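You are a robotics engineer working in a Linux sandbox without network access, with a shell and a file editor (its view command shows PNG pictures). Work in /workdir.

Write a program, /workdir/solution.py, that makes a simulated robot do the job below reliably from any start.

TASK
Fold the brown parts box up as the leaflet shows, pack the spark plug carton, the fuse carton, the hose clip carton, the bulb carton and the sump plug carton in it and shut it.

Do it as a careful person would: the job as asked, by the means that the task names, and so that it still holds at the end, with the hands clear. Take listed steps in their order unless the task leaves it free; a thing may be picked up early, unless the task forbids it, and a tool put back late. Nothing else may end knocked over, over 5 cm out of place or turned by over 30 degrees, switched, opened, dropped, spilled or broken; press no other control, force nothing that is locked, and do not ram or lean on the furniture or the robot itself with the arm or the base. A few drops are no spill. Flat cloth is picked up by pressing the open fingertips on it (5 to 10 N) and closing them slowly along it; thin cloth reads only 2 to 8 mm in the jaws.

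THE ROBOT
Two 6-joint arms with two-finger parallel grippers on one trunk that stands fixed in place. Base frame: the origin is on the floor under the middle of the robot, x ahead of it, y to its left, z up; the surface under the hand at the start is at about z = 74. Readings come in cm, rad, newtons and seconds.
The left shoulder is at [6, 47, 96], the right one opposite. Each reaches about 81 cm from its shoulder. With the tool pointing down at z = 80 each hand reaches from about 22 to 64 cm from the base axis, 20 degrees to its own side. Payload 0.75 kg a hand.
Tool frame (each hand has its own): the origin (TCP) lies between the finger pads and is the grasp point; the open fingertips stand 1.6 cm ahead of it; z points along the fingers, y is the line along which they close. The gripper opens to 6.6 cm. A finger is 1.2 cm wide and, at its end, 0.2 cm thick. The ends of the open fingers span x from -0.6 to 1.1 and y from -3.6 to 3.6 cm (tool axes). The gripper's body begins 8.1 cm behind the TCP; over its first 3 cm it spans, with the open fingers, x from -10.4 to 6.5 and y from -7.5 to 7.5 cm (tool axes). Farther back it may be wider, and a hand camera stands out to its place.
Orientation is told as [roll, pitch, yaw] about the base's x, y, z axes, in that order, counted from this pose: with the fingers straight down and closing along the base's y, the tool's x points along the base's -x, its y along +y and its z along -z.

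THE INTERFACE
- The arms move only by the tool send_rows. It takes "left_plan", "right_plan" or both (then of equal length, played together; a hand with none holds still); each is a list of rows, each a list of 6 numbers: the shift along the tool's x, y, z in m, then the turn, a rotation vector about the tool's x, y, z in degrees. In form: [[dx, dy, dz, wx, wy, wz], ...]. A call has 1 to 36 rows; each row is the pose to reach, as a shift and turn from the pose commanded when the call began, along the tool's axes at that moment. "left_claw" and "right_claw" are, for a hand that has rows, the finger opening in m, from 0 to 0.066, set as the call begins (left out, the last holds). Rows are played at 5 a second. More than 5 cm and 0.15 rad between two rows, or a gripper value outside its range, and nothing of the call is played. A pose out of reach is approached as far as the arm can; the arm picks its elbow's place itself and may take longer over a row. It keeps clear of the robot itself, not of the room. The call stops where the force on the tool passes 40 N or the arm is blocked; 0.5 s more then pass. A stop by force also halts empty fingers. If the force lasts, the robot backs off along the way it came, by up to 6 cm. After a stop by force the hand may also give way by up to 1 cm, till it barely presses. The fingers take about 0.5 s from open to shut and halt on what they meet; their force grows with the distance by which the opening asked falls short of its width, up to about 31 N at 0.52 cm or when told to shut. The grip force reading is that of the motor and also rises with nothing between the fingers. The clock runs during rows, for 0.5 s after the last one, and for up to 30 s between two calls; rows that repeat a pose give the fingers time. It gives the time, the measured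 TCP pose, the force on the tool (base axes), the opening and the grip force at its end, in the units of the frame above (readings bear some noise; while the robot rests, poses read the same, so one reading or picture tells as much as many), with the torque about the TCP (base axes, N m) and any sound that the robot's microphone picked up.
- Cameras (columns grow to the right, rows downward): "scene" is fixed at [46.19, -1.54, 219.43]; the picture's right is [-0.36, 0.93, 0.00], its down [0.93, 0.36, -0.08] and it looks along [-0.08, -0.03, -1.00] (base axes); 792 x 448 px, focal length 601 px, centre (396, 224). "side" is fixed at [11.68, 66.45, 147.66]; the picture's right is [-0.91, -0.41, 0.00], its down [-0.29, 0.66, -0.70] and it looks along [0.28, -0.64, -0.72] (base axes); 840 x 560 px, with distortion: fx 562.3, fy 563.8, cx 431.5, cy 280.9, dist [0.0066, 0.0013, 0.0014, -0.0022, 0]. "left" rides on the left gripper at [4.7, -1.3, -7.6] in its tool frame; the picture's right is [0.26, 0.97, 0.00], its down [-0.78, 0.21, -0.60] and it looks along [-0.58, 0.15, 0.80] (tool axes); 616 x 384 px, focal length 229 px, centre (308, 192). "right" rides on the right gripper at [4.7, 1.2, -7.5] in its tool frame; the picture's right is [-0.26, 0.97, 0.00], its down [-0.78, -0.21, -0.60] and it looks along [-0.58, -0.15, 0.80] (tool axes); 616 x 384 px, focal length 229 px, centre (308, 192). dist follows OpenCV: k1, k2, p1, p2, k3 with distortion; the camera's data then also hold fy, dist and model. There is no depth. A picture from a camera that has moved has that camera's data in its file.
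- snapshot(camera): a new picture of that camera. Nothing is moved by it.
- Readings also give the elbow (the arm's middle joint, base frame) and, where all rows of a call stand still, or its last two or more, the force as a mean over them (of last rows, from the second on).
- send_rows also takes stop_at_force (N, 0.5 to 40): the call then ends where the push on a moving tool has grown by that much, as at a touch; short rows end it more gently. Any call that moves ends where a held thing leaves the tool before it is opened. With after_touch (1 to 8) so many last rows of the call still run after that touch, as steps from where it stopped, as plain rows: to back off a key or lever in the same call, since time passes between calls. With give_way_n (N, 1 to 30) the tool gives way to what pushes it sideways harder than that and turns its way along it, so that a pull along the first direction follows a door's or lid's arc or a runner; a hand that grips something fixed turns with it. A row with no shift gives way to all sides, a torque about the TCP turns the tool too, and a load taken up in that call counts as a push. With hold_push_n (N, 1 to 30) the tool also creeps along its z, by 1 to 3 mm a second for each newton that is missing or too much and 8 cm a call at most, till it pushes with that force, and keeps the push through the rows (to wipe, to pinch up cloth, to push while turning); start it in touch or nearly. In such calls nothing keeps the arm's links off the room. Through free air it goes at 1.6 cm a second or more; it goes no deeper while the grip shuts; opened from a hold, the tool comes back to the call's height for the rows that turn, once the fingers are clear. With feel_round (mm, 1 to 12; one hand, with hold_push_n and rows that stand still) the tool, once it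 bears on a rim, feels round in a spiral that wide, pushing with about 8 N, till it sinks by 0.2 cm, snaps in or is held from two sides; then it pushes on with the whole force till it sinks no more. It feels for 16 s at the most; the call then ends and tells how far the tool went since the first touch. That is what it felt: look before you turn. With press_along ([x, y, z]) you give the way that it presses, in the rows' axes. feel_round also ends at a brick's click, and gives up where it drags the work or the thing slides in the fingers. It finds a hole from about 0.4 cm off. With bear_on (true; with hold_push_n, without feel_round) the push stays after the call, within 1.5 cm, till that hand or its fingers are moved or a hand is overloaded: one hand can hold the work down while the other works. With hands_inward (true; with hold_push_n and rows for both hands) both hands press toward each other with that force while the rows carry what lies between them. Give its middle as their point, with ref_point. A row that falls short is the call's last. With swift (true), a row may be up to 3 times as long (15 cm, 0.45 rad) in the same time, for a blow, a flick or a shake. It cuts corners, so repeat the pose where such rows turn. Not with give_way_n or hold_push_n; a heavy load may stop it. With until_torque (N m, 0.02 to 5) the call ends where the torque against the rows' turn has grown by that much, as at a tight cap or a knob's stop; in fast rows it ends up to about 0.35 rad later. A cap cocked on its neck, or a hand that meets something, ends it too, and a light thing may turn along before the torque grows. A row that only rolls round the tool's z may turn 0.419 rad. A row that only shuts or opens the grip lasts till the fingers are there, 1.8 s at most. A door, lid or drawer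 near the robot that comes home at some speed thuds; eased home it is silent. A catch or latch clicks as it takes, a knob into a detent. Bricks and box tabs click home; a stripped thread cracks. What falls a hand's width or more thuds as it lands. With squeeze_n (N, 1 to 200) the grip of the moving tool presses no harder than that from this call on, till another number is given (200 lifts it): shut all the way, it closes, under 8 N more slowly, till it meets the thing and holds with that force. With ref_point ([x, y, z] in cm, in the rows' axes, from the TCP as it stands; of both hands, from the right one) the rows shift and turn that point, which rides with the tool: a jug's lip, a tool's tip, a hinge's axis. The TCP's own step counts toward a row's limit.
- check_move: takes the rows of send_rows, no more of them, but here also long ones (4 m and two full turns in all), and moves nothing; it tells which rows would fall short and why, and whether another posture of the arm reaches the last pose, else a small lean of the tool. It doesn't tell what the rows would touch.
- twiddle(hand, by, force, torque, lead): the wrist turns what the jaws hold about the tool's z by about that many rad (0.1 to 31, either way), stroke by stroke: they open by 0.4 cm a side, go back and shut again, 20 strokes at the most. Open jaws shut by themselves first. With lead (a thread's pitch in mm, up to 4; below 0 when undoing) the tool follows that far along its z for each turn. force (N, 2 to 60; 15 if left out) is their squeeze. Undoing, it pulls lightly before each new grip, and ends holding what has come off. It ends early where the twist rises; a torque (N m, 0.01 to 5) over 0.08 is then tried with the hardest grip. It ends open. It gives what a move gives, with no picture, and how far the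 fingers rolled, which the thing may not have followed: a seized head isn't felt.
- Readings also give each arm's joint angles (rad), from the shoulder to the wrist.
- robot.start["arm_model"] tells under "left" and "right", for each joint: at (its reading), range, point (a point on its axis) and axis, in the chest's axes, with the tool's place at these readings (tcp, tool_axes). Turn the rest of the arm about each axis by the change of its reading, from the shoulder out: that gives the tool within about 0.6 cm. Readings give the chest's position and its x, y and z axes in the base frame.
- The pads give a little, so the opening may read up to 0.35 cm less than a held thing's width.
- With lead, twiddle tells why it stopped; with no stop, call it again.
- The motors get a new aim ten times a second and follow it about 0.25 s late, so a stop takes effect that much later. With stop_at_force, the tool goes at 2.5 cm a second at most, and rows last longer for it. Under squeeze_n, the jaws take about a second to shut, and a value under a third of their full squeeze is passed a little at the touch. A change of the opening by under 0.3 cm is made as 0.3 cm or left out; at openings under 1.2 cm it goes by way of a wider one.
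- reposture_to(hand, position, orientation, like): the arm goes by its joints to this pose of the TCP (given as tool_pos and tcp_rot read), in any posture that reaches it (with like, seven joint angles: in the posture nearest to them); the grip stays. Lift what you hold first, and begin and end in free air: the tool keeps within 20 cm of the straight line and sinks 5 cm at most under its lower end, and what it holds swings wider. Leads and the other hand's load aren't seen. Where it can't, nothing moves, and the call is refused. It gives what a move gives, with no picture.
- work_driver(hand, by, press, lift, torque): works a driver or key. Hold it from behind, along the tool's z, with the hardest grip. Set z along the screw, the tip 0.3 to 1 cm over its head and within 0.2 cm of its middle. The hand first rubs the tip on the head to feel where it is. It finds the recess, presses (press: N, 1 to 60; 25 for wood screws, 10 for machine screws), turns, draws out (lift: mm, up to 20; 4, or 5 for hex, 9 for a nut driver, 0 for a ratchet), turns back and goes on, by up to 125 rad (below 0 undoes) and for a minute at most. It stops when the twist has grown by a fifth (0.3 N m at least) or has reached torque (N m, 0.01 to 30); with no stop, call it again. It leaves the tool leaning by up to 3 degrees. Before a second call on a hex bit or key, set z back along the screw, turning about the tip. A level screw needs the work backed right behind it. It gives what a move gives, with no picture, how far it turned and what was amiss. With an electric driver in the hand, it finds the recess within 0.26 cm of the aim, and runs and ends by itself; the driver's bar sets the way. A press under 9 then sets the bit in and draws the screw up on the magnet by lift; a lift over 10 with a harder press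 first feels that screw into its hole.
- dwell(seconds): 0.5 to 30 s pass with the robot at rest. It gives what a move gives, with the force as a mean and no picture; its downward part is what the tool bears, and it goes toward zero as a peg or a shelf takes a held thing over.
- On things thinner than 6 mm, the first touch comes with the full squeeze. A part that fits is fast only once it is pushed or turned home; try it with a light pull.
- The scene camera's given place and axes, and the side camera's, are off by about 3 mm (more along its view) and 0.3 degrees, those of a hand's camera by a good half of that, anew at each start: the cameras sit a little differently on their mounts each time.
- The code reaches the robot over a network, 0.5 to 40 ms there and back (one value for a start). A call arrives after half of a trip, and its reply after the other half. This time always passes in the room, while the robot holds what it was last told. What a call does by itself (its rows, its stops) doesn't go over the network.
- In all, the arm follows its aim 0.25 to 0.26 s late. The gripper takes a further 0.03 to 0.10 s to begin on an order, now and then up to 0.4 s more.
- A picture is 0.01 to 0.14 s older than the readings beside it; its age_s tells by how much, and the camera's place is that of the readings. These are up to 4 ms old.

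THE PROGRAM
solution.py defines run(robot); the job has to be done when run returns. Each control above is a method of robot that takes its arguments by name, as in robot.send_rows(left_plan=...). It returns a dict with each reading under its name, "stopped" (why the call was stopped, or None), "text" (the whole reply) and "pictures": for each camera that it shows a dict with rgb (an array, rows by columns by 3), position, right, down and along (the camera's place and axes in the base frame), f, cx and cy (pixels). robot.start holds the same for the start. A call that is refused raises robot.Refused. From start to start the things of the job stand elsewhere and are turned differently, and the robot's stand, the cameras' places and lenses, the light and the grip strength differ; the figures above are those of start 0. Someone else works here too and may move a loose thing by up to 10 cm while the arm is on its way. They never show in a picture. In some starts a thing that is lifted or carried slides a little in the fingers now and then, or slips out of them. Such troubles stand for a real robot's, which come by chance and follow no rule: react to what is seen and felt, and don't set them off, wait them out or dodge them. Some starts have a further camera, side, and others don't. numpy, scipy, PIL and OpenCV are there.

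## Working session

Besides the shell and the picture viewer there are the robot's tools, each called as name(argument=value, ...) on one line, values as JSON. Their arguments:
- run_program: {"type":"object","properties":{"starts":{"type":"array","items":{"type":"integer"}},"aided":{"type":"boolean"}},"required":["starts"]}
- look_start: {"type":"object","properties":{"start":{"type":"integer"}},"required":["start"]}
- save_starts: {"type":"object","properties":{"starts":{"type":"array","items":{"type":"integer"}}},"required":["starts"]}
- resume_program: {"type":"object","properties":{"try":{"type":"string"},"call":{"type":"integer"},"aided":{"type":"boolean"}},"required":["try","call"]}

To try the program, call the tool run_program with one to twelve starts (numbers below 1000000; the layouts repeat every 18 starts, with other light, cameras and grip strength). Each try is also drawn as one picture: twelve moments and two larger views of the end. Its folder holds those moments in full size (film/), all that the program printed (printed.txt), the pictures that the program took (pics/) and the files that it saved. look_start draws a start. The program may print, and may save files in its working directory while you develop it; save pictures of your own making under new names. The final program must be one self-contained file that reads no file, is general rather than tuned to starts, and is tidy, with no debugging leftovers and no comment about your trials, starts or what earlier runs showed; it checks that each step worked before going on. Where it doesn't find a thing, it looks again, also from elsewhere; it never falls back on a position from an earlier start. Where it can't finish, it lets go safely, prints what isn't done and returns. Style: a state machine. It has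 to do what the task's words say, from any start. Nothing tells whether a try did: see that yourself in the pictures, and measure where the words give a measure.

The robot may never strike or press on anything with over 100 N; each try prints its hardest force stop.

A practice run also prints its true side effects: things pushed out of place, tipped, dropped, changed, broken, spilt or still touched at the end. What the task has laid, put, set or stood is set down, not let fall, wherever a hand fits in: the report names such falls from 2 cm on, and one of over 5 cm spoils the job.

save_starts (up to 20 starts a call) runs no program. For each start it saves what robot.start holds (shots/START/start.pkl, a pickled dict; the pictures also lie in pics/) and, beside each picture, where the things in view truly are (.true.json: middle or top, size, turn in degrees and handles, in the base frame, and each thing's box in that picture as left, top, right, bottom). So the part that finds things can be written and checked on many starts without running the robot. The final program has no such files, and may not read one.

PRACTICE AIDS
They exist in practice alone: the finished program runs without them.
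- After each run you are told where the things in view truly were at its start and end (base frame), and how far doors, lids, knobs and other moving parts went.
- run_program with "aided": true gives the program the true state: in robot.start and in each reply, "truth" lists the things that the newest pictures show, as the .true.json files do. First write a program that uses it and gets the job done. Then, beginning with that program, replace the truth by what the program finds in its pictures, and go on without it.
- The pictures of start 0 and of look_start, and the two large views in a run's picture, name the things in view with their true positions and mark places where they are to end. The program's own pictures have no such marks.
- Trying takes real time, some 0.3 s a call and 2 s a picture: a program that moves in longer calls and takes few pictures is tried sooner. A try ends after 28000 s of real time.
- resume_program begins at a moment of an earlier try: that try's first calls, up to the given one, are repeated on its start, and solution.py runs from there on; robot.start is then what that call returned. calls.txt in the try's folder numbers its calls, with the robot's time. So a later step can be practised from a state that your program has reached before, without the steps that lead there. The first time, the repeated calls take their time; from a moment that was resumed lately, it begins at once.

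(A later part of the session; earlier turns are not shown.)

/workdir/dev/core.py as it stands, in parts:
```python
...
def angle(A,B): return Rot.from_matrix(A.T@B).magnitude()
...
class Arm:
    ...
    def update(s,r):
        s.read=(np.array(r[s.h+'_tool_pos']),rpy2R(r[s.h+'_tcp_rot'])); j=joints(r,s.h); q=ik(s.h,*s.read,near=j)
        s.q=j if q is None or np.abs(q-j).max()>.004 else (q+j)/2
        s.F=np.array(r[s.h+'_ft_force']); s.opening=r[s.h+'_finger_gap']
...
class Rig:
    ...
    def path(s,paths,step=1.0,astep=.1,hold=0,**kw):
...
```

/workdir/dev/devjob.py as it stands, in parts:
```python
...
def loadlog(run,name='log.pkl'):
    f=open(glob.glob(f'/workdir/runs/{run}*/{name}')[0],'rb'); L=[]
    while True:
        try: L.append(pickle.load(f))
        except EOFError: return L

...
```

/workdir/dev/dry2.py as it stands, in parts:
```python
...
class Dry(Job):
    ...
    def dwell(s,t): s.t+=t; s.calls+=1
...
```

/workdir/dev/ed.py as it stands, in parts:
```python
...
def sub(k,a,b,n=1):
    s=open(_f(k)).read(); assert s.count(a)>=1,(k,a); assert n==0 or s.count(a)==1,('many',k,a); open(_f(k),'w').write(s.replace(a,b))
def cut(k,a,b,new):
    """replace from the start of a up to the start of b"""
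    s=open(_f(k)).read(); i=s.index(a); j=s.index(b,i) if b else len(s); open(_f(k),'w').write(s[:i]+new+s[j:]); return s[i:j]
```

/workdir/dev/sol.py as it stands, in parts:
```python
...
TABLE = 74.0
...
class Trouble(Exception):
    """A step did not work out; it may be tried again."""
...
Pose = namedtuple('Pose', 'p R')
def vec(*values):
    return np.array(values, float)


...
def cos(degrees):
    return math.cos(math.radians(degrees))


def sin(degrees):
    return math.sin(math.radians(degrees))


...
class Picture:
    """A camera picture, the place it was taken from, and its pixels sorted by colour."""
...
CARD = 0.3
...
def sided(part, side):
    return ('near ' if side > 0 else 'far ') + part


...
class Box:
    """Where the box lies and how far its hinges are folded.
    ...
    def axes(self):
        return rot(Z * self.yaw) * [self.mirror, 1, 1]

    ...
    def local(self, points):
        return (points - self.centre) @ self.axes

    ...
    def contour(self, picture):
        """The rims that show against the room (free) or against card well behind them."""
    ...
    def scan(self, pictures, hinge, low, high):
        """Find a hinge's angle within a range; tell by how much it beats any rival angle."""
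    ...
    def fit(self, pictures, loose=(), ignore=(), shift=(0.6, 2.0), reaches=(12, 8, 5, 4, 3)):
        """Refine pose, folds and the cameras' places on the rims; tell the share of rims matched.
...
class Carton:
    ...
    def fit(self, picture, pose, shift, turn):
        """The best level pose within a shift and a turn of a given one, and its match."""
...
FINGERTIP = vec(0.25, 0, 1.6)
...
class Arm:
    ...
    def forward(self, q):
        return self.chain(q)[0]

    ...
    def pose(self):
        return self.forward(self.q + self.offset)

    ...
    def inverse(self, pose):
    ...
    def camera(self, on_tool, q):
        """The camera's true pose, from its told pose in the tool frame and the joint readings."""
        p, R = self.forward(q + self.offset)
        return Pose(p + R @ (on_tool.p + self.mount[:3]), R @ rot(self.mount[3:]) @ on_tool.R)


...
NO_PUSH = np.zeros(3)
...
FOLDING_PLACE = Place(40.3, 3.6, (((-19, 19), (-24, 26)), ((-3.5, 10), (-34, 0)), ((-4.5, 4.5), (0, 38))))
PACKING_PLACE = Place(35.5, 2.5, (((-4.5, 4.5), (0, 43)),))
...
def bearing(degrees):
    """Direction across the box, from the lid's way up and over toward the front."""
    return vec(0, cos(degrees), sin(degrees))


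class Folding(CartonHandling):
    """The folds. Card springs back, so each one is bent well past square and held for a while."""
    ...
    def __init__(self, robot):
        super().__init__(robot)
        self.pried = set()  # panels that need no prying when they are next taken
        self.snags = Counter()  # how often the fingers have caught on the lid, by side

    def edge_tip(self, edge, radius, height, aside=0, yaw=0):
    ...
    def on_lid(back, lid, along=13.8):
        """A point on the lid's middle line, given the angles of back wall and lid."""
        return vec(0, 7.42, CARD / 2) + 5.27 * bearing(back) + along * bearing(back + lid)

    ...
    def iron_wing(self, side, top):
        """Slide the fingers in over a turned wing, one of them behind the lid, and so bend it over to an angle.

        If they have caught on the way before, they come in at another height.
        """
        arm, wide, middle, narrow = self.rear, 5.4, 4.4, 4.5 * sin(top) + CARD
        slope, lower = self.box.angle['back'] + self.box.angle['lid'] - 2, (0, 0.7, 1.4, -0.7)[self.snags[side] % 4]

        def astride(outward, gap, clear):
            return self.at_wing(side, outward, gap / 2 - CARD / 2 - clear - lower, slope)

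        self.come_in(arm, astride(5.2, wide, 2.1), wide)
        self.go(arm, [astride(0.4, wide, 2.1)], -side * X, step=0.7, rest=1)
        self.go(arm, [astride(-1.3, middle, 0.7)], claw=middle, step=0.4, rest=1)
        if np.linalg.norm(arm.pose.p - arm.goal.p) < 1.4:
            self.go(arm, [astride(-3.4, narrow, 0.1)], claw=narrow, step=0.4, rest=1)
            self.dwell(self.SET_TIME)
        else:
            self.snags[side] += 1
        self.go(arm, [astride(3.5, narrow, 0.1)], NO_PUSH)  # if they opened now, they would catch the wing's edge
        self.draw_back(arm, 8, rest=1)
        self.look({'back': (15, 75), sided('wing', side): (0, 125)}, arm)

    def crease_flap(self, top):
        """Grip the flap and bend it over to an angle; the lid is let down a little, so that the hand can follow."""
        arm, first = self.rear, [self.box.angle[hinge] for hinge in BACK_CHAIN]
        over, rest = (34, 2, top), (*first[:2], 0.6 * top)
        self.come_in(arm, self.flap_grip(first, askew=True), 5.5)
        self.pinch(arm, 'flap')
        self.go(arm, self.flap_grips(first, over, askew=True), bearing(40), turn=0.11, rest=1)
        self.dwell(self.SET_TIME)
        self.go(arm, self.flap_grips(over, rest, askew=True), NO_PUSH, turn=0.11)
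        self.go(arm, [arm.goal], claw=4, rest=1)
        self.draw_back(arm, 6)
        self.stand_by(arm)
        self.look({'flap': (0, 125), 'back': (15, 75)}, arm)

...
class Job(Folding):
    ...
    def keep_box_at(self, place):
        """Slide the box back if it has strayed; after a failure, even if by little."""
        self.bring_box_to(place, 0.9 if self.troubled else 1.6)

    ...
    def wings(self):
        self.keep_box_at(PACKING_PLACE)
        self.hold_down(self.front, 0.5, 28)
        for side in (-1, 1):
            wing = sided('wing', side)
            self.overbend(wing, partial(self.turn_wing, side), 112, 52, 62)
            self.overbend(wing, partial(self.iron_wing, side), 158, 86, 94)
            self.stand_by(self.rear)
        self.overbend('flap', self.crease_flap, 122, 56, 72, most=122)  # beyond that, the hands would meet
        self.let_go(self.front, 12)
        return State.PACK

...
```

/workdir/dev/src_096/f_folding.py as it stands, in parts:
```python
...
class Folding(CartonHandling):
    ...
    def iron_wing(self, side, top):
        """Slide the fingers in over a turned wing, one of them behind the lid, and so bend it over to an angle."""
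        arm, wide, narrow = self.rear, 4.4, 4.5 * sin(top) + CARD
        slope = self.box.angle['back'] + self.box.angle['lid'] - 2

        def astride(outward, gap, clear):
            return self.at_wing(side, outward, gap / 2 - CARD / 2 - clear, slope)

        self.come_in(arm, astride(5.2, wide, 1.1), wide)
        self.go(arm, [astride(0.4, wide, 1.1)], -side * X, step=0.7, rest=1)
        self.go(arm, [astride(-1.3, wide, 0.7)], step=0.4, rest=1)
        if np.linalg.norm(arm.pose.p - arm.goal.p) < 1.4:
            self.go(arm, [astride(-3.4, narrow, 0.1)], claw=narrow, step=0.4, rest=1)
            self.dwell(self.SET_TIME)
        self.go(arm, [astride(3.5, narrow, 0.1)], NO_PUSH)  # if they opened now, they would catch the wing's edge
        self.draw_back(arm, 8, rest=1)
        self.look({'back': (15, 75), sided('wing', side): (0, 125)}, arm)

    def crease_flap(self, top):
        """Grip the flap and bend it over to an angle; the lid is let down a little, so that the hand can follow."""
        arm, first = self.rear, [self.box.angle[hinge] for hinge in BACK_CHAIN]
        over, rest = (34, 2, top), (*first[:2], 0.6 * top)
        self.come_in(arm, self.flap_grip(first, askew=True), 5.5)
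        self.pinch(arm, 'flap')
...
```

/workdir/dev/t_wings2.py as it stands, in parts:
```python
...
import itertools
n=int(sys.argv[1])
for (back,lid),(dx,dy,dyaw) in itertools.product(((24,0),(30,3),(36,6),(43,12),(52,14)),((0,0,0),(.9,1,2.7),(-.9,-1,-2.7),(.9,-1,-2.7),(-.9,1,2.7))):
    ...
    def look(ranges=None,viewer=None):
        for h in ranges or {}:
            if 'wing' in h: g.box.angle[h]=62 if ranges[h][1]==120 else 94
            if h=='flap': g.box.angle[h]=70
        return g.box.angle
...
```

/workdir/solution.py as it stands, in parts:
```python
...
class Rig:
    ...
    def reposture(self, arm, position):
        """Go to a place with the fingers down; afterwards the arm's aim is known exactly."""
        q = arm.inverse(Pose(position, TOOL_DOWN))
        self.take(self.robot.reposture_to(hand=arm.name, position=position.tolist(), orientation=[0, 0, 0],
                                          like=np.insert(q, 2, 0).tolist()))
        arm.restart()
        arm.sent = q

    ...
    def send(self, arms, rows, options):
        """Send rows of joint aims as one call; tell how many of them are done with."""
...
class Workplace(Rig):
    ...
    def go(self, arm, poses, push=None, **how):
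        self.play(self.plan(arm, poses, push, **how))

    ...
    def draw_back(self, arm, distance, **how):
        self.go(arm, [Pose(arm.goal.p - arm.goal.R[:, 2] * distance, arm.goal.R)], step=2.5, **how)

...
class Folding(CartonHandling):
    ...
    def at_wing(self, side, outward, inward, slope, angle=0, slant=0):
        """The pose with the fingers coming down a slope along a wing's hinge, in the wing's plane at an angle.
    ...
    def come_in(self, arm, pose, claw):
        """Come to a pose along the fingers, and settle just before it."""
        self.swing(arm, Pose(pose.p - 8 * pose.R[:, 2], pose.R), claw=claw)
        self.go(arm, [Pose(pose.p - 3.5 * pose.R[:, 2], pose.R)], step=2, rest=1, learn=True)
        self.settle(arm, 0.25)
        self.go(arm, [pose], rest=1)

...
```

```bash
cd /workdir/dev; cat > t_112.py <<'E'
from devjob import *
import json
from PIL import Image
f=open('/workdir/runs/097_start112/states.pkl','rb')
while True:
    try: k,tag,d=pickle.load(f)
    except EOFError: break
arms={a.name:a for a in d['arms']}; gains=d['gains']; R_='/workdir/runs/096_start112/pics/'
L=loadlog('097_start112')
on={}
for e in L:
    if e['cam']!='scene':
        a=[x for x in e['arms'] if x.name==e['cam']][0]; P=Picture(e['pic']).pose; p,R=a.reading
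        on[e['cam']]=Pose(R.T@(P.p-p),R.T@P.R)
def load(n):
    j=json.load(open(R_+n+'.json')); j['rgb']=np.array(Image.open(R_+n+'.png').convert('RGB')); cam=n.split('_')[1]
    P=Picture(j,gains[cam])
    if cam=='scene': P.pose=d['scene_pose']; P.slack=(.03,.03); return P,None
    a=arms[cam]; o=on[cam]; R=P.pose.R@o.R.T; q=a.inverse(Pose(P.pose.p-R@o.p,R))
    P.pose=a.camera(o,q); P.slack=(.15,.4) if cam=='right' else (.5,1.2)
    return P,(a.forward(q+a.offset),q)
box=Box(vec(35.7,1.8,TABLE),math.radians(178))
box.angle.update({'front':90,'top':90,'inner':90,'near side':90,'far side':90,'near front ear':90,'far front ear':90,'near back ear':92,'far back ear':92,'back':39,'lid':3,'flap':3,'far wing':92,'near wing':61})
ims=[]
for n in (497,508,518,528,563):
    ps=[load(f'{n}_left'),load(f'{n+1}_right'),load(f'{n+2}_scene')]; pics=[p for p,_ in ps]
    box.fit(pics,ignore=('back',),shift=(1,3))
    for h,s in (('back',(20,60)),('lid',(-12,24)),('near wing',(30,110))): box.scan(pics,h,*s)
    sc=box.fit(pics,loose=('back','lid','flap','near wing','far wing'),reaches=(8,5,4,3))
    P,q=ps[1][1]; tip=box.local(P.p+P.R@FINGERTIP+8*P.R[:,2]); z=box.axes.T@P.R[:,2]
    A=box.angle; root=Folding.on_lid(A['back'],A['lid'],0)
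    print(n,box.centre,round(math.degrees(box.yaw),1),{h:round(float(A[h]),1) for h in ('back','lid','flap','near wing','far wing')},round(sc,2))
    print('    tip',tip,'along %.2f off %.2f'%((tip-root)@bearing(A['back']+A['lid']),(tip-root)@bearing(A['back']+A['lid']+90)),'slope %.1f'%math.degrees(math.atan2(-z[2],-z[1])),'z',z,'q',q)
    im=pics[1].data['rgb'][...,::-1].copy(); im=cv2.resize(im,None,fx=1.5,fy=1.5)
    for px in box.contour(pics[1]).pixel: cv2.circle(im,tuple(int(v*1.5) for v in px),1,(0,255,0),-1)
    ims.append(im)
cv2.imwrite('v.png',np.vstack([np.hstack(ims[:2]),np.hstack(ims[3:5])]))
E
python t_112.py
```

```text
497 [35.7  2.1 74. ] 178.0 {'back': 38.7, 'lid': 0.7, 'flap': 2.0, 'near wing': 61.8, 'far wing': 90.3} 0.83
    tip [10.75 17.23 12.34] along 10.04 off 3.28 slope 73.9 z [-0.13 -0.27 -0.95] q [ 1.06 -0.19  2.19 -0.07  0.86  2.28]
508 [35.74  2.07 74.  ] 178.1 {'back': 39.4, 'lid': -1.1, 'flap': 6.8, 'near wing': 61.8, 'far wing': 90.5} 0.82
    tip [13.28 20.54 11.79] along 12.24 off 0.89 slope 36.9 z [-0.  -0.8 -0.6] q [ 0.36 -0.31  2.76  1.26  0.88 -0.67]
518 [35.74  2.04 74.  ] 178.1 {'back': 39.3, 'lid': -0.5, 'flap': 5.4, 'near wing': 61.8, 'far wing': 90.4} 0.83
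    tip [13.3  20.64 11.5 ] along 12.15 off 0.50 slope 36.5 z [ 0.  -0.8 -0.6] q [ 0.34 -0.29  2.77  1.28  0.89 -0.71]
528 [35.75  2.04 74.  ] 178.1 {'back': 39.2, 'lid': -0.3, 'flap': 5.3, 'near wing': 61.7, 'far wing': 90.5} 0.84
    tip [13.39 20.61 11.57] along 12.17 off 0.59 slope 36.2 z [-0.   -0.81 -0.59] q [ 0.34 -0.29  2.77  1.28  0.9  -0.71]
563 [35.81  2.02 74.  ] 178.1 {'back': 39.0, 'lid': -0.2, 'flap': 3.2, 'near wing': 61.7, 'far wing': 90.6} 0.83
    tip [13.41 20.29 11.57] along 11.91 off 0.82 slope 37.0 z [ 0.  -0.8 -0.6] q [ 0.37 -0.3   2.76  1.27  0.88 -0.68]
```

View /workdir/dev/v.png

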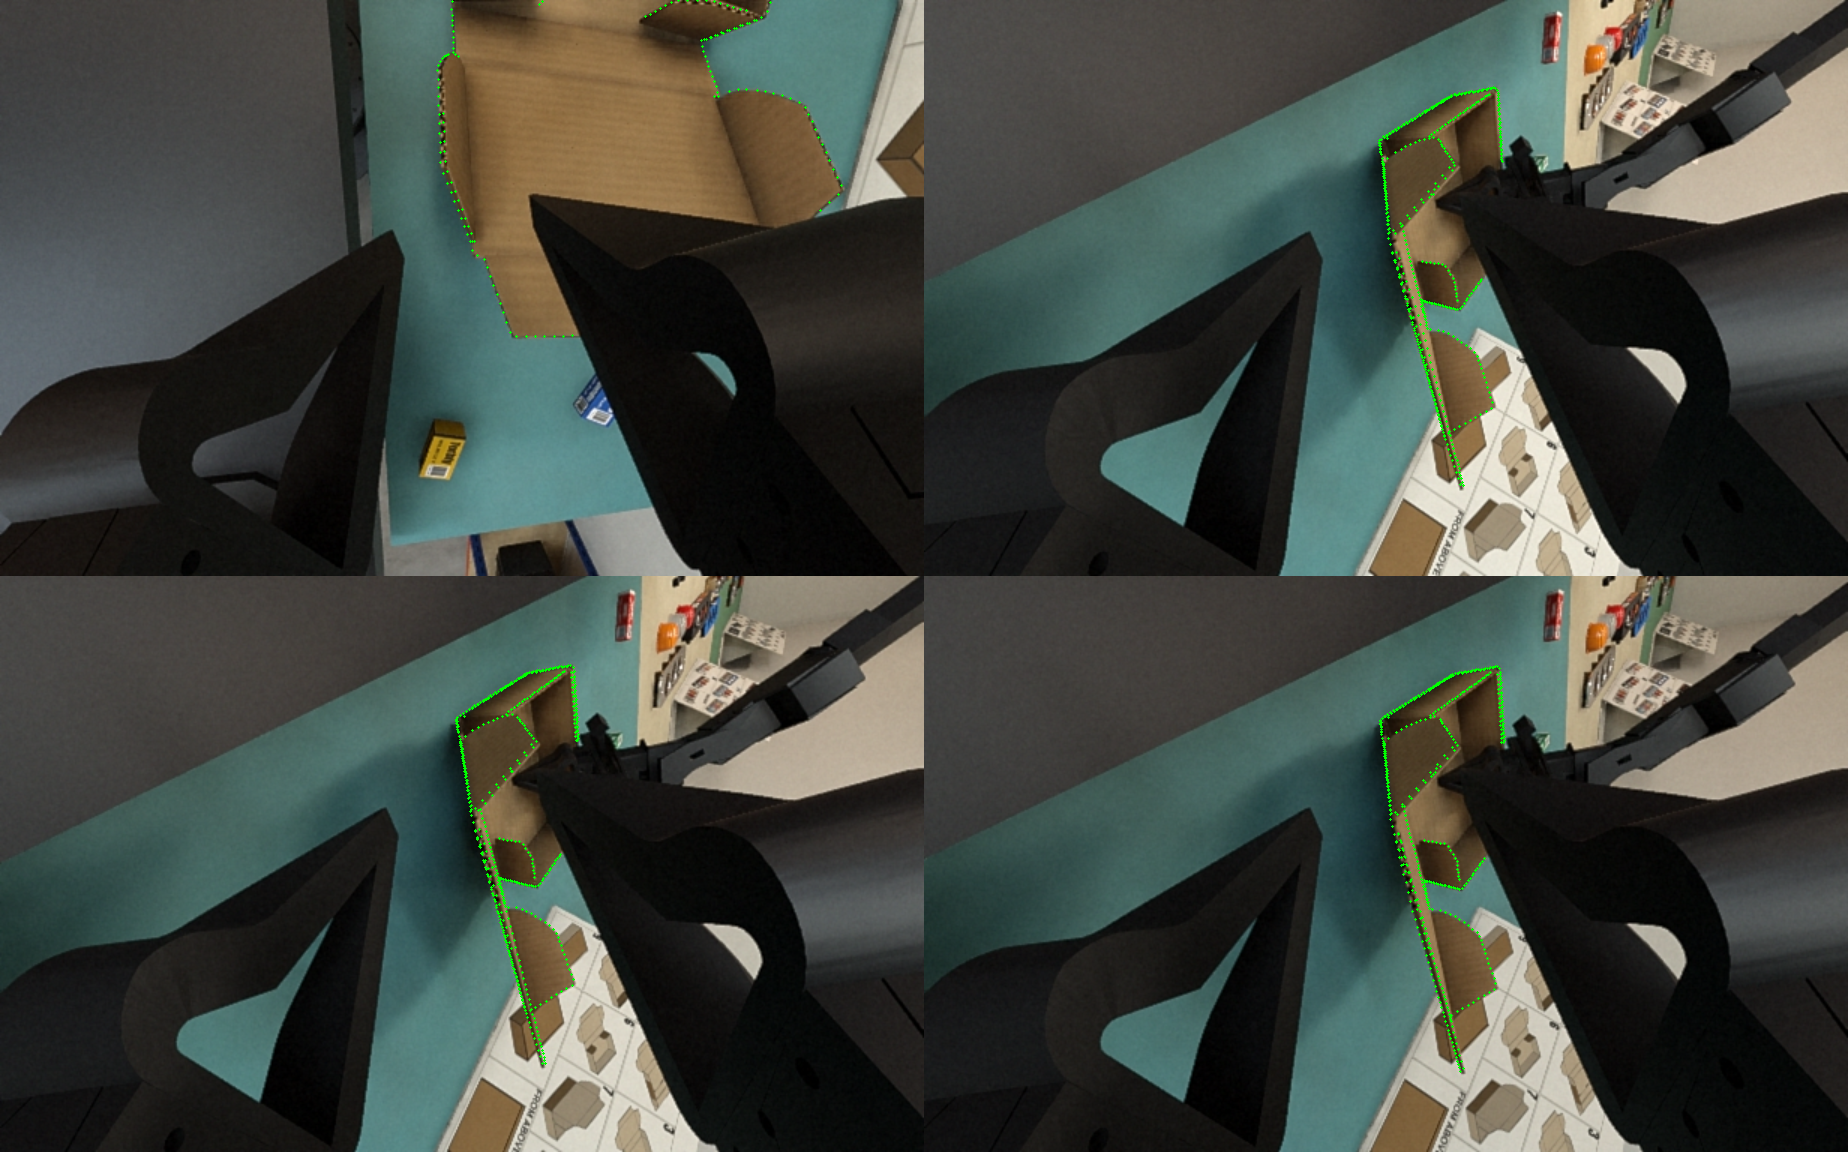

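```bash
cd /workdir/dev; cat > stub.py <<'E'
import sys; sys.path.insert(0,'/workdir/dev')
from devjob import *
@practice
def run(g):
    f=open('/workdir/runs/097_start112/states.pkl','rb')
    while True:
        try: k,tag,d=pickle.load(f)
        except EOFError: break
    for a,b in zip(g.arms,d['arms']): a.offset=b.offset
    for a in g.arms: g.reposture(a,vec(20,66*a.side,104))
    raw=g.robot.r; send=raw.send_rows; last={}
    class R2:
        def __getattr__(s,n): return getattr(raw,n)
        def send_rows(s,**k): x=send(**k); last['x']=x; return x
    g.robot.r=R2()
    g.box=Box(vec(35.7,2.07,TABLE),math.radians(178)); arm=g.rear
    for x,y,back in ((35.7,2.07,39),(35,2.07,39),(35,3.5,39),(35,3.5,32),(35,3.5,48),(35,1,39),(36.5,3.5,39),(34,3.5,39)):
        g.box.centre=vec(x,y,TABLE); g.box.angle.update(back=back,lid=0); slope=back-2
        P=lambda o:g.at_wing(1,o,2.2-.15-1.1,slope)
        g.come_in(arm,P(5.2),4.4)
        print(x,y,back,'off',arm.pose.p-arm.goal.p,'q',arm.q,'goal',arm.goal.p,'stopped',last['x']['stopped'])
        print('     ',last['x']['text'][:420].replace('\n',' | ') if np.linalg.norm(arm.pose.p-arm.goal.p)>0.8 else '')
        if np.linalg.norm(arm.pose.p-arm.goal.p)>0.8:
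            print('      TAIL',last['x']['text'][-300:].replace('\n',' | '))
            print('      CHECK',raw.check_move(right_plan=[[0,0,0.01*k,0,0,0] for k in (1,2,3)])['text'][:600])
        g.go(arm,[P(0.4)],step=.7,rest=1); print('      then off',arm.pose.p-arm.goal.p)
        g.draw_back(arm,8,rest=1)
E
cp stub.py ../solution.py
```

```text
(no output)
```

run_program(starts=[112], aided=true)

```text
start 112: the program ran to its end; ended at 69 s after 53 calls; force stops 0; side effects: none; picture: runs/098_start112/film.png
truly, at the start (base frame, cm): brown parts box middle [35.8, 2.8, 74.1], turned 173.0 degrees; spark plug carton middle [38.2, 27.9, 75.1], turned 137.0 degrees; brown parts box inside top [35.8, 2.7, 74.3], turned 173.0 degrees; fuse carton middle [26.9, 43.8, 75.0], turned -16.0 degrees; hose clip carton middle [61.6, 23.2, 75.2], turned -3.0 degrees; bulb carton middle [24.4, -45.3, 75.1], turned -106.0 degrees; sump plug carton middle [42.6, -40.3, 75.1], turned -117.0 degrees; brown parts box front wall middle [37.1, 12.8, 74.1], turned to -0.0 degrees (shut 90.0, open 0.0); brown parts box wall top middle [37.5, 15.8, 74.1], turned to -0.0 degrees (shut 90.0, open 0.0); brown parts box inner wall middle [37.9, 18.7, 74.1], turned to -0.0 degrees (shut 90.0, open 0.0); brown parts box right front ear middle [24.4, 14.4, 74.1], turned to -0.0 degrees (shut 90.0, open 0.0); brown parts box right side middle [23.1, 4.5, 74.1], turned to 0.0 degrees (shut 90.0, open 0.0); brown parts box left front ear middle [49.8, 11.1, 74.1], turned to -0.0 degrees (shut 90.0, open 0.0); brown parts box lid middle [33.3, -16.6, 74.1], turned to 0.0 degrees (shut 90.0, open 0.0); brown parts box back wall middle [34.5, -7.2, 74.1],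 turned to -0.0 degrees (shut 90.0, open 0.0); brown parts box right lid wing middle [21.6, -15.4, 74.1], turned to 0.0 degrees (shut 90.0, open 0.0)
truly, at the end (base frame, cm): brown parts box middle [35.8, 2.8, 74.1], turned 173.0 degrees; spark plug carton middle [38.2, 27.9, 75.1], turned 137.0 degrees; brown parts box inside top [35.8, 2.7, 74.3], turned 173.0 degrees; fuse carton middle [26.9, 43.8, 75.0], turned -16.0 degrees; hose clip carton middle [61.6, 23.2, 75.2], turned -3.0 degrees; bulb carton middle [24.4, -45.3, 75.1], turned -106.0 degrees; sump plug carton middle [42.6, -40.3, 75.1], turned -117.0 degrees; brown parts box right lid wing middle [21.6, -15.4, 74.1], turned to 0.0 degrees (shut 90.0, open 0.0); brown parts box lid flap middle [32.1, -25.7, 74.1], turned to 0.0 degrees (shut 90.0, open 0.0); brown parts box lid middle [33.3, -16.6, 74.1], turned to 0.0 degrees (shut 90.0, open 0.0); brown parts box right back ear middle [21.8, -5.4, 74.1], turned to 0.0 degrees (shut 90.0, open 0.0); brown parts box back wall middle [34.5, -7.2, 74.1], turned to -0.0 degrees (shut 90.0, open 0.0); brown parts box left lid wing middle [44.8, -18.5, 74.1], turned to 0.0 degrees (shut 90.0, open 0.0); brown parts box right side middle [23.1, 4.5, 74.1], turned to 0.0 degrees (shut 90.0, open 0.0); amber lens middle [37.8, 76.2, 75.9], turned -90.0 degrees; brown parts box left back ear middle [47.2, -8.7, 74.1], turned to 0.0 degrees (shut 90.0, open 0.0)
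truly, parts that move: brown parts box front wall turns from 90 (shut) to 0 (open) degrees: -0 at the start, -0 to -0 on the way, -0 at the end; brown parts box wall top turns from 90 (shut) to 0 (open) degrees: -0 at the start, -0 to -0 on the way, -0 at the end; brown parts box inner wall turns from 90 (shut) to 0 (open) degrees: -0 at the start, -0 to -0 on the way, -0 at the end; brown parts box right front ear turns from 90 (shut) to 0 (open) degrees: -0 at the start, -0 to -0 on the way, -0 at the end; brown parts box right side turns from 90 (shut) to 0 (open) degrees: 0 at the start, 0 to 0 on the way, 0 at the end; brown parts box left front ear turns from 90 (shut) to 0 (open) degrees: -0 at the start, -0 to -0 on the way, -0 at the end; brown parts box lid turns from 90 (shut) to 0 (open) degrees: 0 at the start, 0 to 0 on the way, 0 at the end; brown parts box back wall turns from 90 (shut) to 0 (open) degrees: -0 at the start, -0 to -0 on the way, -0 at the end
```

```bash
cd /workdir; cp dev/sol.py solution.py; cat runs/098_start112/out.txt
```

```text
35.7 2.07 39 off [ 0.03 -1.85  1.21] q [ 0.73 -0.01  2.74  1.88  0.7  -1.07] goal [ 20.37 -17.37  85.46] stopped None
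      clock: 12.5 | left_tool_pos: [20.02, 65.91, 103.56] | left_tcp_rot: [-0.014, 0.009, -0.002] | left_ft_force: [0.9, 1.5, -0.5] | left_moment: [-0.03, 0.01, 0.02] | left_finger_gap: 6.6 | left_grip_force: 0.1 | left_joint angles: [-0.932, -0.394, 0.0, 2.047, 0.0, 1.506, -0.935] | left_elbow: [2.41, 42.22, 126.01] | right_tool_pos: [18.18, -19.63, 86.17] | right_tcp_rot: [0.902, -0.007, 0.068] | right_ft_force: [-0.8, -2.3, 1.1] | right_moment
      TAIL t hand out of reach, approached as far as the arm can: row 2 (row 2: the arm would meet the robot's body; short by 0.4 cm and 0.0 rad) | right joints allow a turn about the tool's z of: [4.014, -1.92] | chest position: [-0.01, -0.01, 95.98] | chest axes: [[1.0, 0.0, 0.0], [0.0, 1.0, 0.0], [0.0, 0.0, 1.0]]
      CHECK right hand would fall short: row 1, 2, 3 (row 1: the arm would meet the robot's body; short by 1.0 cm and 0.0 rad; no clear posture reaches the last pose from here)
      then off [-0.04 -1.78  1.19]
35 2.07 39 off [-0.03 -1.78  1.33] q [ 0.76 -0.03  2.76  1.91  0.69 -1.08] goal [ 19.67 -17.37  85.46] stopped None
      clock: 19.4 | left_tool_pos: [19.99, 65.87, 103.54] | left_tcp_rot: [-0.014, 0.01, -0.002] | left_ft_force: [1.1, 0.0, 0.8] | left_moment: [-0.01, 0.01, 0.01] | left_finger_gap: 6.6 | left_grip_force: 0.0 | left_joint angles: [-0.934, -0.394, 0.0, 2.049, 0.0, 1.506, -0.935] | left_elbow: [2.4, 42.1, 126.02] | right_tool_pos: [17.46, -19.57, 86.31] | right_tcp_rot: [0.9, -0.01, 0.068] | right_ft_force: [-1.1, -2.1, 0.2] | right_moment: [-0.0
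      TAIL ght hand out of reach, approached as far as the arm can: row 2 (row 2: the arm would meet the robot's body; short by 0.4 cm and 0.0 rad) | right joints allow a turn about the tool's z of: [3.491, 0.0] | chest position: [-0.01, -0.01, 95.98] | chest axes: [[1.0, 0.0, 0.0], [0.0, 1.0, 0.0], [0.0, 0.0, 1.0]]
      CHECK right hand would fall short: row 1, 2, 3 (row 1: the arm would meet the robot's body; short by 1.0 cm and 0.0 rad; no clear posture reaches the last pose from here)
      then off [ 0.   -1.78  1.29]
35 3.5 39 off [ 0.01 -1.78  1.25] q [ 0.82 -0.    2.73  1.98  0.66 -1.1 ] goal [ 19.67 -15.94  85.46] stopped None
      clock: 26.7 | left_tool_pos: [19.98, 65.87, 103.54] | left_tcp_rot: [-0.014, 0.01, -0.002] | left_ft_force: [0.5, 0.0, -0.7] | left_moment: [0.01, -0.03, 0.02] | left_finger_gap: 6.6 | left_grip_force: 0.0 | left_joint angles: [-0.934, -0.396, 0.0, 2.049, 0.0, 1.506, -0.935] | left_elbow: [2.4, 42.1, 126.02] | right_tool_pos: [17.52, -18.15, 86.23] | right_tcp_rot: [0.901, -0.019, 0.065] | right_ft_force: [-0.9, -1.1, 1.0] | right_moment: [
      TAIL ght hand out of reach, approached as far as the arm can: row 2 (row 2: the arm would meet the robot's body; short by 0.4 cm and 0.0 rad) | right joints allow a turn about the tool's z of: [3.491, 0.0] | chest position: [-0.01, -0.01, 95.98] | chest axes: [[1.0, 0.0, 0.0], [0.0, 1.0, 0.0], [0.0, 0.0, 1.0]]
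      CHECK right hand would fall short: row 1, 2, 3 (row 1: the arm would meet the robot's body; short by 1.0 cm and 0.0 rad; no clear posture reaches the last pose from here)
      then off [-0.09 -1.73  1.21]
35 3.5 32 off [-0.13 -4.96  2.81] q [ 0.56  0.04  2.86  1.9   0.93 -1.3 ] goal [ 19.63 -17.23  83.85] stopped None
      clock: 35.4 | left_tool_pos: [19.96, 65.87, 103.54] | left_tcp_rot: [-0.014, 0.01, -0.002] | left_ft_force: [0.1, 1.1, 0.0] | left_moment: [-0.03, -0.01, 0.03] | left_finger_gap: 6.6 | left_grip_force: 0.0 | left_joint angles: [-0.934, -0.396, 0.0, 2.049, 0.0, 1.506, -0.935] | left_elbow: [2.4, 42.1, 126.02] | right_tool_pos: [16.98, -22.36, 86.43] | right_tcp_rot: [1.032, 0.002, 0.066] | right_ft_force: [-0.5, -1.6, 1.0] | right_moment: [0
      TAIL t hand out of reach, approached as far as the arm can: row 1 (row 1: the arm would meet the robot's body; short by 1.0 cm and 0.017 rad) | right joints allow a turn about the tool's z of: [1.222, 0.0] | chest position: [-0.01, -0.01, 95.98] | chest axes: [[1.0, 0.0, 0.0], [0.0, 1.0, 0.0], [0.0, 0.0, 1.0]]
      CHECK right hand would fall short: row 1, 2, 3 (row 1: the arm would meet the robot's body; short by 1.0 cm and 0.0 rad; no clear posture reaches the last pose from here)
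      then off [-4.83 -4.73  2.74]
35 3.5 48 off [ 0.05 -0.01  0.  ] q [ 0.98 -0.01  2.55  1.64  0.41 -0.6 ] goal [ 19.74 -14.02  87.28] stopped None
      
      then off [-0.08  0.27  0.24]
35 1 39 off [-0.04 -1.74  1.41] q [ 0.71 -0.05  2.78  1.86  0.72 -1.08] goal [ 19.67 -18.44  85.46] stopped None
      clock: 51.6 | left_tool_pos: [19.93, 65.87, 103.55] | left_tcp_rot: [-0.014, 0.01, -0.002] | left_ft_force: [0.1, -0.2, -0.2] | left_moment: [0.02, 0.02, 0.02] | left_finger_gap: 6.6 | left_grip_force: 0.0 | left_joint angles: [-0.935, -0.398, 0.0, 2.051, 0.0, 1.506, -0.937] | left_elbow: [2.4, 42.1, 126.02] | right_tool_pos: [17.38, -20.6, 86.35] | right_tcp_rot: [0.904, -0.009, 0.075] | right_ft_force: [-1.2, -1.5, 0.9] | right_moment: [0
      TAIL ght hand out of reach, approached as far as the arm can: row 2 (row 2: the arm would meet the robot's body; short by 0.4 cm and 0.0 rad) | right joints allow a turn about the tool's z of: [3.491, 0.0] | chest position: [-0.01, -0.01, 95.98] | chest axes: [[1.0, 0.0, 0.0], [0.0, 1.0, 0.0], [0.0, 0.0, 1.0]]
      CHECK right hand would fall short: row 1, 2, 3 (row 1: the arm would meet the robot's body; short by 1.0 cm and 0.0 rad; no clear posture reaches the last pose from here)
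      then off [-0.21 -1.52  1.44]
36.5 3.5 39 off [ 0.09 -0.05  0.  ] q [ 0.82  0.1   2.65  2.02  0.67 -1.14] goal [ 21.17 -15.94  85.46] stopped None
      
      then off [-0.06  0.02  0.01]
34 3.5 39 off [-0.1  -1.59  1.19] q [ 0.87 -0.01  2.74  2.03  0.65 -1.12] goal [ 18.67 -15.94  85.46] stopped None
      clock: 66.3 | left_tool_pos: [19.91, 65.86, 103.54] | left_tcp_rot: [-0.014, 0.009, -0.002] | left_ft_force: [1.2, 0.7, -0.9] | left_moment: [0.0, 0.01, -0.02] | left_finger_gap: 6.6 | left_grip_force: 0.1 | left_joint angles: [-0.935, -0.398, 0.0, 2.051, 0.0, 1.506, -0.937] | left_elbow: [2.4, 42.1, 126.02] | right_tool_pos: [16.46, -17.99, 86.21] | right_tcp_rot: [0.903, -0.014, 0.07] | right_ft_force: [-0.9, -0.5, 0.7] | right_moment: [-
      TAIL ght hand out of reach, approached as far as the arm can: row 3 (row 3: the arm would meet the robot's body; short by 1.1 cm and 0.0 rad) | right joints allow a turn about the tool's z of: [3.142, 0.0] | chest position: [-0.01, -0.01, 95.98] | chest axes: [[1.0, 0.0, 0.0], [0.0, 1.0, 0.0], [0.0, 0.0, 1.0]]
      CHECK right hand would fall short: row 1, 2, 3 (row 1: the arm would meet the robot's body; short by 1.0 cm and 0.0 rad; no clear posture reaches the last pose from here)
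      then off [-4.94 -1.28  1.21]
end @47 t=69 real 69 cpu 2
```

```bash
cd /workdir/dev; python - <<'E'
from ed import *
sub('f','''        self.snags = Counter()  # how often the fingers have caught on the lid, by side
''','''        self.packing_place = PACKING_PLACE
''')
cut('f','''        """Slide the fingers in over a turned wing, one of them''','''    def crease_flap''','''        """Slide the fingers in over a turned wing, one of them behind the lid, and so bend it over to an angle."""
        arm, wing = self.rear, sided('wing', side)
        wide, middle, narrow = 5.4, 4.4, 4.5 * sin(top) + CARD
        slope = self.box.angle['back'] + self.box.angle['lid'] - 2

        def astride(outward, gap, clear):
            return self.at_wing(side, outward, gap / 2 - CARD / 2 - clear, slope)

        self.come_in(arm, astride(4.5 * cos(self.box.angle[wing]) + 2.1, wide, 2.1), wide)
        if np.linalg.norm(arm.pose.p - arm.goal.p) > 0.9:  # the robot keeps the hand off its own body
            self.packing_place = PACKING_PLACE._replace(x=min(self.box.centre[0] + 2, FOLDING_PLACE.x))
            raise Trouble(f'the hand has no room beside the {wing}')
        self.go(arm, [astride(0.4, wide, 2.1)], -side * X, step=0.7, rest=1)
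        self.go(arm, [astride(-1.3, middle, 0.7)], claw=middle, step=0.4, rest=1)
        if np.linalg.norm(arm.pose.p - arm.goal.p) < 1.4:
            self.go(arm, [astride(-3.4, narrow, 0.1)], claw=narrow, step=0.4, rest=1)
            self.dwell(self.SET_TIME)
        self.go(arm, [astride(3.5, narrow, 0.1)], NO_PUSH)  # if they opened now, they would catch the wing's edge
        self.draw_back(arm, 8, rest=1)
        self.look({'back': (15, 75), wing: (0, 125)}, arm)

''')
sub('g','self.keep_box_at(PACKING_PLACE)','self.keep_box_at(self.packing_place)')
E
python build.py; grep -n "PACKING_PLACE\|^PLATFORM" ../src/*.py; sed -n '/def bring_box_to/,/^    def [a-z_]*(/p' ../src/e_cartons.py; cat dry2.py | head -80
sed -i 's/^n=int(sys.argv\[1\])/n=int(sys.argv[1]); PACKING_PLACE=PACKING_PLACE._replace(x=float(sys.argv[2]))/' t_wings2.py
(timeout 100 python t_wings2.py 4 35.5 > /tmp/w1.txt 2>&1 & timeout 100 python t_wings2.py 4 38.5 > /tmp/w2.txt 2>&1; wait); cut -c1-150 /tmp/w1.txt; echo; cut -c1-150 /tmp/w2.txt
```

```text
../src/a_geometry.py:20:PLATFORM_EDGE, PLATFORM_TOP = 18.0, 83.3  # the robot's own deck, which stands above the bench's near edge
../src/d_workplace.py:7:PACKING_PLACE = Place(35.5, 2.5, (((-4.5, 4.5), (0, 43)),))
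../src/e_cartons.py:197:        keep_free = needed | self.room_needed(PACKING_PLACE)
../src/e_cartons.py:239:                self.set_aside(carton, self.room_needed(PACKING_PLACE))
../src/f_folding.py:24:        self.packing_place = PACKING_PLACE
../src/f_folding.py:386:            self.packing_place = PACKING_PLACE._replace(x=min(self.box.centre[0] + 2, FOLDING_PLACE.x))
../src/g_job.py:152:        self.bring_box_to(PACKING_PLACE)
    def bring_box_to(self, place, slack=1.0):
        """Clear the way and slide the box to a place."""
        for _ in range(4):
            self.clear_room(place)
            if self.is_at(place, slack):
                return
            self.drag_box(place)
        if not self.is_at(place, 2 * slack):
            raise Trouble('the box does not slide to its place')

    def lies_inside(self, carton):
"""dry run: ideal arms, truth instead of vision"""
import traceback,sys,json,pickle,time
from sol import *
from scipy.spatial.distance import cdist
np.set_printoptions(precision=1,suppress=True,linewidth=200)
class Fake:
    class Refused(Exception): pass
    def __init__(s,n): s.start=pickle.load(open(f'/workdir/shots/{n}/start.pkl','rb'))
def truth(n):
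    import glob
    T={}
    for f in glob.glob(f'/workdir/shots/{n}/pics/*.true.json'): T.update({t['name']:t for t in json.load(open(f))['things']})
    return T
REST={'side':92,'front ear':88,'back ear':95,'wing':95,'flap':76}
class Dry(Job):
    TRIES=1
    def __init__(s,n,verbose=0):
        super().__init__(Fake(n)); s.T=truth(n); s.verbose=verbose; s.t=0; s.calls=0; s.npic=0; s.clear(); s.moves=[]; s.stack=[]
    def clear(s): s.where={}; s.w=dict(apart=99,low=99,plat=99,leaf=0,q1=0,cart=99)
    def reposture(s,arm,p): arm.q=arm.inverse(Pose(p,TOOL_DOWN)); arm.restart()
    def dwell(s,t): s.t+=t; s.calls+=1
    def settle(s,*a): s.t+=1; s.calls+=1
    def find_blank(s):
        s.bench,s.leaflet=bench_maps(Picture(s.robot.start['pictures']['scene'])); b=s.T['brown parts box']
        s.box=Box(vec(*b['centre'][:2],74),math.radians(b['yaw']))
        for c in s.cartons:
            t=s.T.get(c.name+' carton'); c.pose=Pose(vec(*t['centre']),rot(Z*math.radians(t['yaw'])))
    def calibrate_on_blank(s):
        for arm in s.arms:
            for offset, away, across, roll in CALIBRATION_VIEWS:
                point = s.box.centre + vec(*offset) * [1, arm.side, 1]
                out = unit((point - arm.shoulder) * [1, 1, 0])
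                axes = frame(-Z + out * away + np.cross(Z, out) * across * arm.side, rot(Z * math.radians(roll * arm.side)) @ -out)
                s.swing(arm, arm.raised(Pose(point, axes), 0), claw=OPEN, rest=2)
            s.stow(arm)
    def find_cartons(s): pass
    def spot(s,*a): s.npic+=1; return 0.
    def hand_picture(s,a): return None
    def cartons_show(s): return False
    def look(s,ranges=None,viewer=None):
        s.npic+=3
        for h in ranges or {}:
            if h in('back','lid'): s.box.angle[h]={'back':43,'lid':12}[h] if s.stack!=['shut'] else 90
            elif 'wing' in h and ranges[h][1]==120: s.box.angle[h]=62
            elif ranges[h][1]<=45: s.box.angle[h]=20
            elif ranges[h][1]>100: s.box.angle[h]=[v for k,v in REST.items() if k in h][0]
        return s.box.angle
    def pinch(s,arm,what,*a): s.go(arm,[arm.goal],claw=0,rest=4)
    def transfer(s,c,plan,*a):
        s.moves.append(f'{c.name}:{plan.arm.name[0]}:{plan.cost:.1f}'); s.cw=c.size[1]; c.fit=lambda *a:(None,0); s.cur=c
        r=super().transfer(c,plan,*a); s.cw=0; s.cur=None; return r
    def slide(s,c): s.moves.append(f'SLIDE {c.name}'); s.cur=c; super().slide(c); s.cur=None
    cw=0; cur=None
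    def clamp_front(s): s.cw=1; super().clamp_front(); s.cw=0
    def play(s,*plans,**o):
        n=max(len(p.rows) for p in plans); w=s.w; s.t+=n*.2+.5; s.calls+=1
        for p in plans:
            if p.claw is not None: p.arm.gap=max(p.claw,s.cw)
            if p.push is not None: p.arm.push=p.push
        if s.box is None or s.cartons[0].pose is None: return
        others=cKDTree(np.vstack([c.points() for c in s.cartons if c is not s.cur and c not in s.packed]+[np.zeros((1,3))]))
        for k in range(n):
            for p in plans:
                A=p.arm; q=p.rows[min(k,len(p.rows)-1)]
                if abs(q-A.wanted).max()>.5: print('JUMP',s.stack,A.name,A.wanted,q)
                A.q=A.wanted=q; w['q1']=max(w['q1'],q[1])
            P={A:A.pose.p+gripper_points(A.gap)@A.pose.R.T for A in s.arms}
            old=dict(w)
            if np.linalg.norm(s.arms[0].pose.p-s.arms[1].pose.p)<35: w['apart']=min(w['apart'],cdist(*P.values()).min())
            for p in plans:
                A=p.arm; x=P[A]; b=x[gripper_points(A.gap)[:,2]<-7]; w['low']=min(w['low'],b[:,2].min()-74)
                w['plat']=min(w['plat'],np.hypot((x[:,0]-18).clip(0),(x[:,2]-83.3).clip(0)).min()); w['leaf']=max(w['leaf'],(x[:,0]-.8*(x[:,2]-74))[abs(x[:,1])<46].max(initial=0))
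                w['cart']=min(w['cart'],others.query(x,distance_upper_bound=9)[0].min())
            for key in w:
                if w[key]!=old[key]: s.where[key]=' '.join(f'{f.name}:{f.lineno}' for f in traceback.extract_stack()[:-1] if 'sol.py' in f.filename and f.name not in('run','go','swing'))[-75:]+f' row {k}/{n}'
def traced(name):
    def f(s,*a,**k):
        s.clear(); s.stack=[name]; t=s.t
        try: return getattr(Job,name)(s,*a,**k)
        finally:
24 0 0 0 q5min 0.29 turn_wing/come_in | max 1.88 crease_flap | apart 3.4 crease_flap | low 3.1 iron_wing/come_in
24 0 0.9 1 q5min 0.27 turn_wing/come_in | max 1.86 crease_flap | apart 3.4 crease_flap | low 3.1 iron_wing/come_in
24 0 -0.9 -1 q5min 0.31 turn_wing/come_in | max 1.89 crease_flap | apart 3.4 crease_flap | low 3.1 iron_wing/come_in
24 0 0.9 -1 q5min 0.30 turn_wing/come_in | max 1.89 crease_flap | apart 3.4 crease_flap | low 3.1 iron_wing/come_in
24 0 -0.9 1 q5min 0.27 turn_wing/come_in | max 1.86 crease_flap | apart 3.4 crease_flap | low 3.1 iron_wing/come_in
30 3 0 0 q5min 0.30 turn_wing/come_in | max 1.88 crease_flap | apart 3.4 crease_flap | low 4.6 hold_down
30 3 0.9 1 q5min 0.28 turn_wing/come_in | max 1.86 crease_flap | apart 3.4 crease_flap | low 4.6 hold_down
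30 3 -0.9 -1 q5min 0.33 turn_wing/come_in | max 1.89 crease_flap | apart 3.4 crease_flap | low 4.6 hold_down
30 3 0.9 -1 q5min 0.31 turn_wing/come_in | max 1.89 crease_flap | apart 3.4 crease_flap | low 4.6 hold_down
30 3 -0.9 1 q5min 0.29 turn_wing/come_in | max 1.86 crease_flap | apart 3.4 crease_flap | low 4.6 hold_down
36 6 0 0 q5min 0.31 turn_wing/come_in | max 1.88 crease_flap | apart 3.4 crease_flap | low 4.6 hold_down
36 6 0.9 1 q5min 0.30 turn_wing/come_in | max 1.86 crease_flap | apart 3.4 crease_flap | low 4.6 hold_down
36 6 -0.9 -1 q5min 0.34 turn_wing/come_in | max 1.89 crease_flap | apart 3.4 crease_flap | low 4.6 hold_down
36 6 0.9 -1 q5min 0.32 turn_wing/come_in | max 1.89 crease_flap | apart 3.4 crease_flap | low 4.6 hold_down
36 6 -0.9 1 q5min 0.30 turn_wing/come_in | max 1.86 crease_flap | apart 3.4 crease_flap | low 4.6 hold_down
43 12 0 0 q5min 0.33 turn_wing/come_in | max 1.88 crease_flap | apart 3.4 crease_flap | low 4.6 hold_down
43 12 0.9 1 q5min 0.32 turn_wing/come_in | max 1.86 crease_flap | apart 3.4 crease_flap | low 4.6 hold_down
43 12 -0.9 -1 q5min 0.35 iron_wing/come_in | max 1.89 crease_flap | apart 3.4 crease_flap | low 4.6 hold_down
43 12 0.9 -1 q5min 0.34 turn_wing/come_in | max 1.89 crease_flap | apart 3.4 crease_flap | low 4.6 hold_down
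43 12 -0.9 1 q5min 0.32 turn_wing/come_in | max 1.86 crease_flap | apart 3.4 crease_flap | low 4.6 hold_down
52 14 0 0 q5min 0.41 turn_wing/come_in | max 2.09 crease_flap/draw_back | apart 3.2 crease_flap | low 4.6 hold_down
52 14 0.9 1 q5min 0.40 turn_wing/come_in | max 2.09 crease_flap/draw_back | apart 3.2 crease_flap | low 4.6 hold_down
52 14 -0.9 -1 q5min 0.43 turn_wing/come_in | max 2.10 crease_flap/draw_back | apart 3.2 crease_flap | low 4.6 hold_down
52 14 0.9 -1 q5min 0.42 turn_wing/come_in | max 2.11 crease_flap/draw_back | apart 3.2 crease_flap | low 4.6 hold_down
52 14 -0.9 1 q5min 0.40 turn_wing/come_in | max 2.08 crease_flap/draw_back | apart 3.2 crease_flap | low 4.6 hold_down

24 0 0 0 q5min 0.28 turn_wing/come_in | max 1.87 crease_flap | apart 3.4 crease_flap | low 3.1 iron_wing/come_in
24 0 0.9 1 q5min 0.27 turn_wing/come_in | max 1.85 crease_flap | apart 3.4 crease_flap | low 3.1 iron_wing/come_in
24 0 -0.9 -1 q5min 0.29 turn_wing/come_in | max 1.89 crease_flap | apart 3.4 crease_flap | low 3.1 iron_wing/come_in
24 0 0.9 -1 q5min 0.29 turn_wing/come_in | max 1.89 crease_flap | apart 3.4 crease_flap | low 3.1 iron_wing/come_in
24 0 -0.9 1 q5min 0.27 turn_wing/come_in | max 1.86 crease_flap | apart 3.4 crease_flap | low 3.1 iron_wing/come_in
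30 3 0 0 q5min 0.29 turn_wing/come_in | max 1.87 crease_flap | apart 3.4 crease_flap | low 4.6 hold_down
   the right arm cannot reach [56.0, -20.0, 91.0]
30 3 0.9 1 q5min 0.55 hold_down | max 1.49 hold_down/stand_by | apart 20.9 hold_down | low 4.6 hold_down
30 3 -0.9 -1 q5min 0.31 turn_wing/come_in | max 1.89 crease_flap | apart 3.4 crease_flap | low 4.6 hold_down
30 3 0.9 -1 q5min 0.30 turn_wing/come_in | max 1.89 crease_flap | apart 3.4 crease_flap | low 4.6 hold_down
30 3 -0.9 1 q5min 0.28 turn_wing/come_in | max 1.86 crease_flap | apart 3.4 crease_flap | low 4.6 hold_down
36 6 0 0 q5min 0.30 turn_wing/come_in | max 1.87 crease_flap | apart 3.4 crease_flap | low 4.6 hold_down
   the right arm cannot reach [56.0, -18.0, 92.0]
36 6 0.9 1 q5min 0.55 hold_down | max 1.49 hold_down/stand_by | apart 21.2 hold_down | low 4.6 hold_down
36 6 -0.9 -1 q5min 0.32 turn_wing/come_in | max 1.89 crease_flap | apart 3.4 crease_flap | low 4.6 hold_down
36 6 0.9 -1 q5min 0.31 turn_wing/come_in | max 1.89 crease_flap | apart 3.4 crease_flap | low 4.6 hold_down
36 6 -0.9 1 q5min 0.30 turn_wing/come_in | max 1.86 crease_flap | apart 3.4 crease_flap | low 4.6 hold_down
43 12 0 0 q5min 0.32 turn_wing/come_in | max 1.87 crease_flap | apart 3.4 crease_flap | low 4.6 hold_down
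   the right arm cannot reach [56.0, -16.0, 94.0]
43 12 0.9 1 q5min 0.55 hold_down | max 1.49 hold_down/stand_by | apart 21.8 hold_down | low 4.6 hold_down
43 12 -0.9 -1 q5min 0.33 turn_wing/come_in | max 1.89 crease_flap | apart 3.4 crease_flap | low 4.6 hold_down
43 12 0.9 -1 q5min 0.33 turn_wing/come_in | max 1.89 crease_flap | apart 3.4 crease_flap | low 4.6 hold_down
   the right arm cannot reach [54.0, -16.0, 94.0]
43 12 -0.9 1 q5min 0.51 hold_down | max 1.49 hold_down/stand_by | apart 21.8 hold_down | low 4.6 hold_down
52 14 0 0 q5min 0.40 turn_wing/come_in | max 2.11 crease_flap/draw_back | apart 3.2 crease_flap | low 4.6 hold_down
   the right arm cannot reach [56.0, -15.0, 96.0]
52 14 0.9 1 q5min 0.55 hold_down | max 1.50 hold_down/stand_by | apart 22.6 hold_down | low 4.6 hold_down
52 14 -0.9 -1 q5min 0.41 turn_wing/come_in | max 2.11 crease_flap/draw_back | apart 3.2 crease_flap | low 4.6 hold_down
52 14 0.9 -1 q5min 0.41 turn_wing/come_in | max 2.13 crease_flap/draw_back | apart 3.2 crease_flap | low 4.6 hold_down
   the right arm cannot reach [54.0, -15.0, 96.0]
52 14 -0.9 1 q5min 0.51 hold_down | max 1.50 hold_down/stand_by | apart 22.6 hold_down | low 4.6 hold_down
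```

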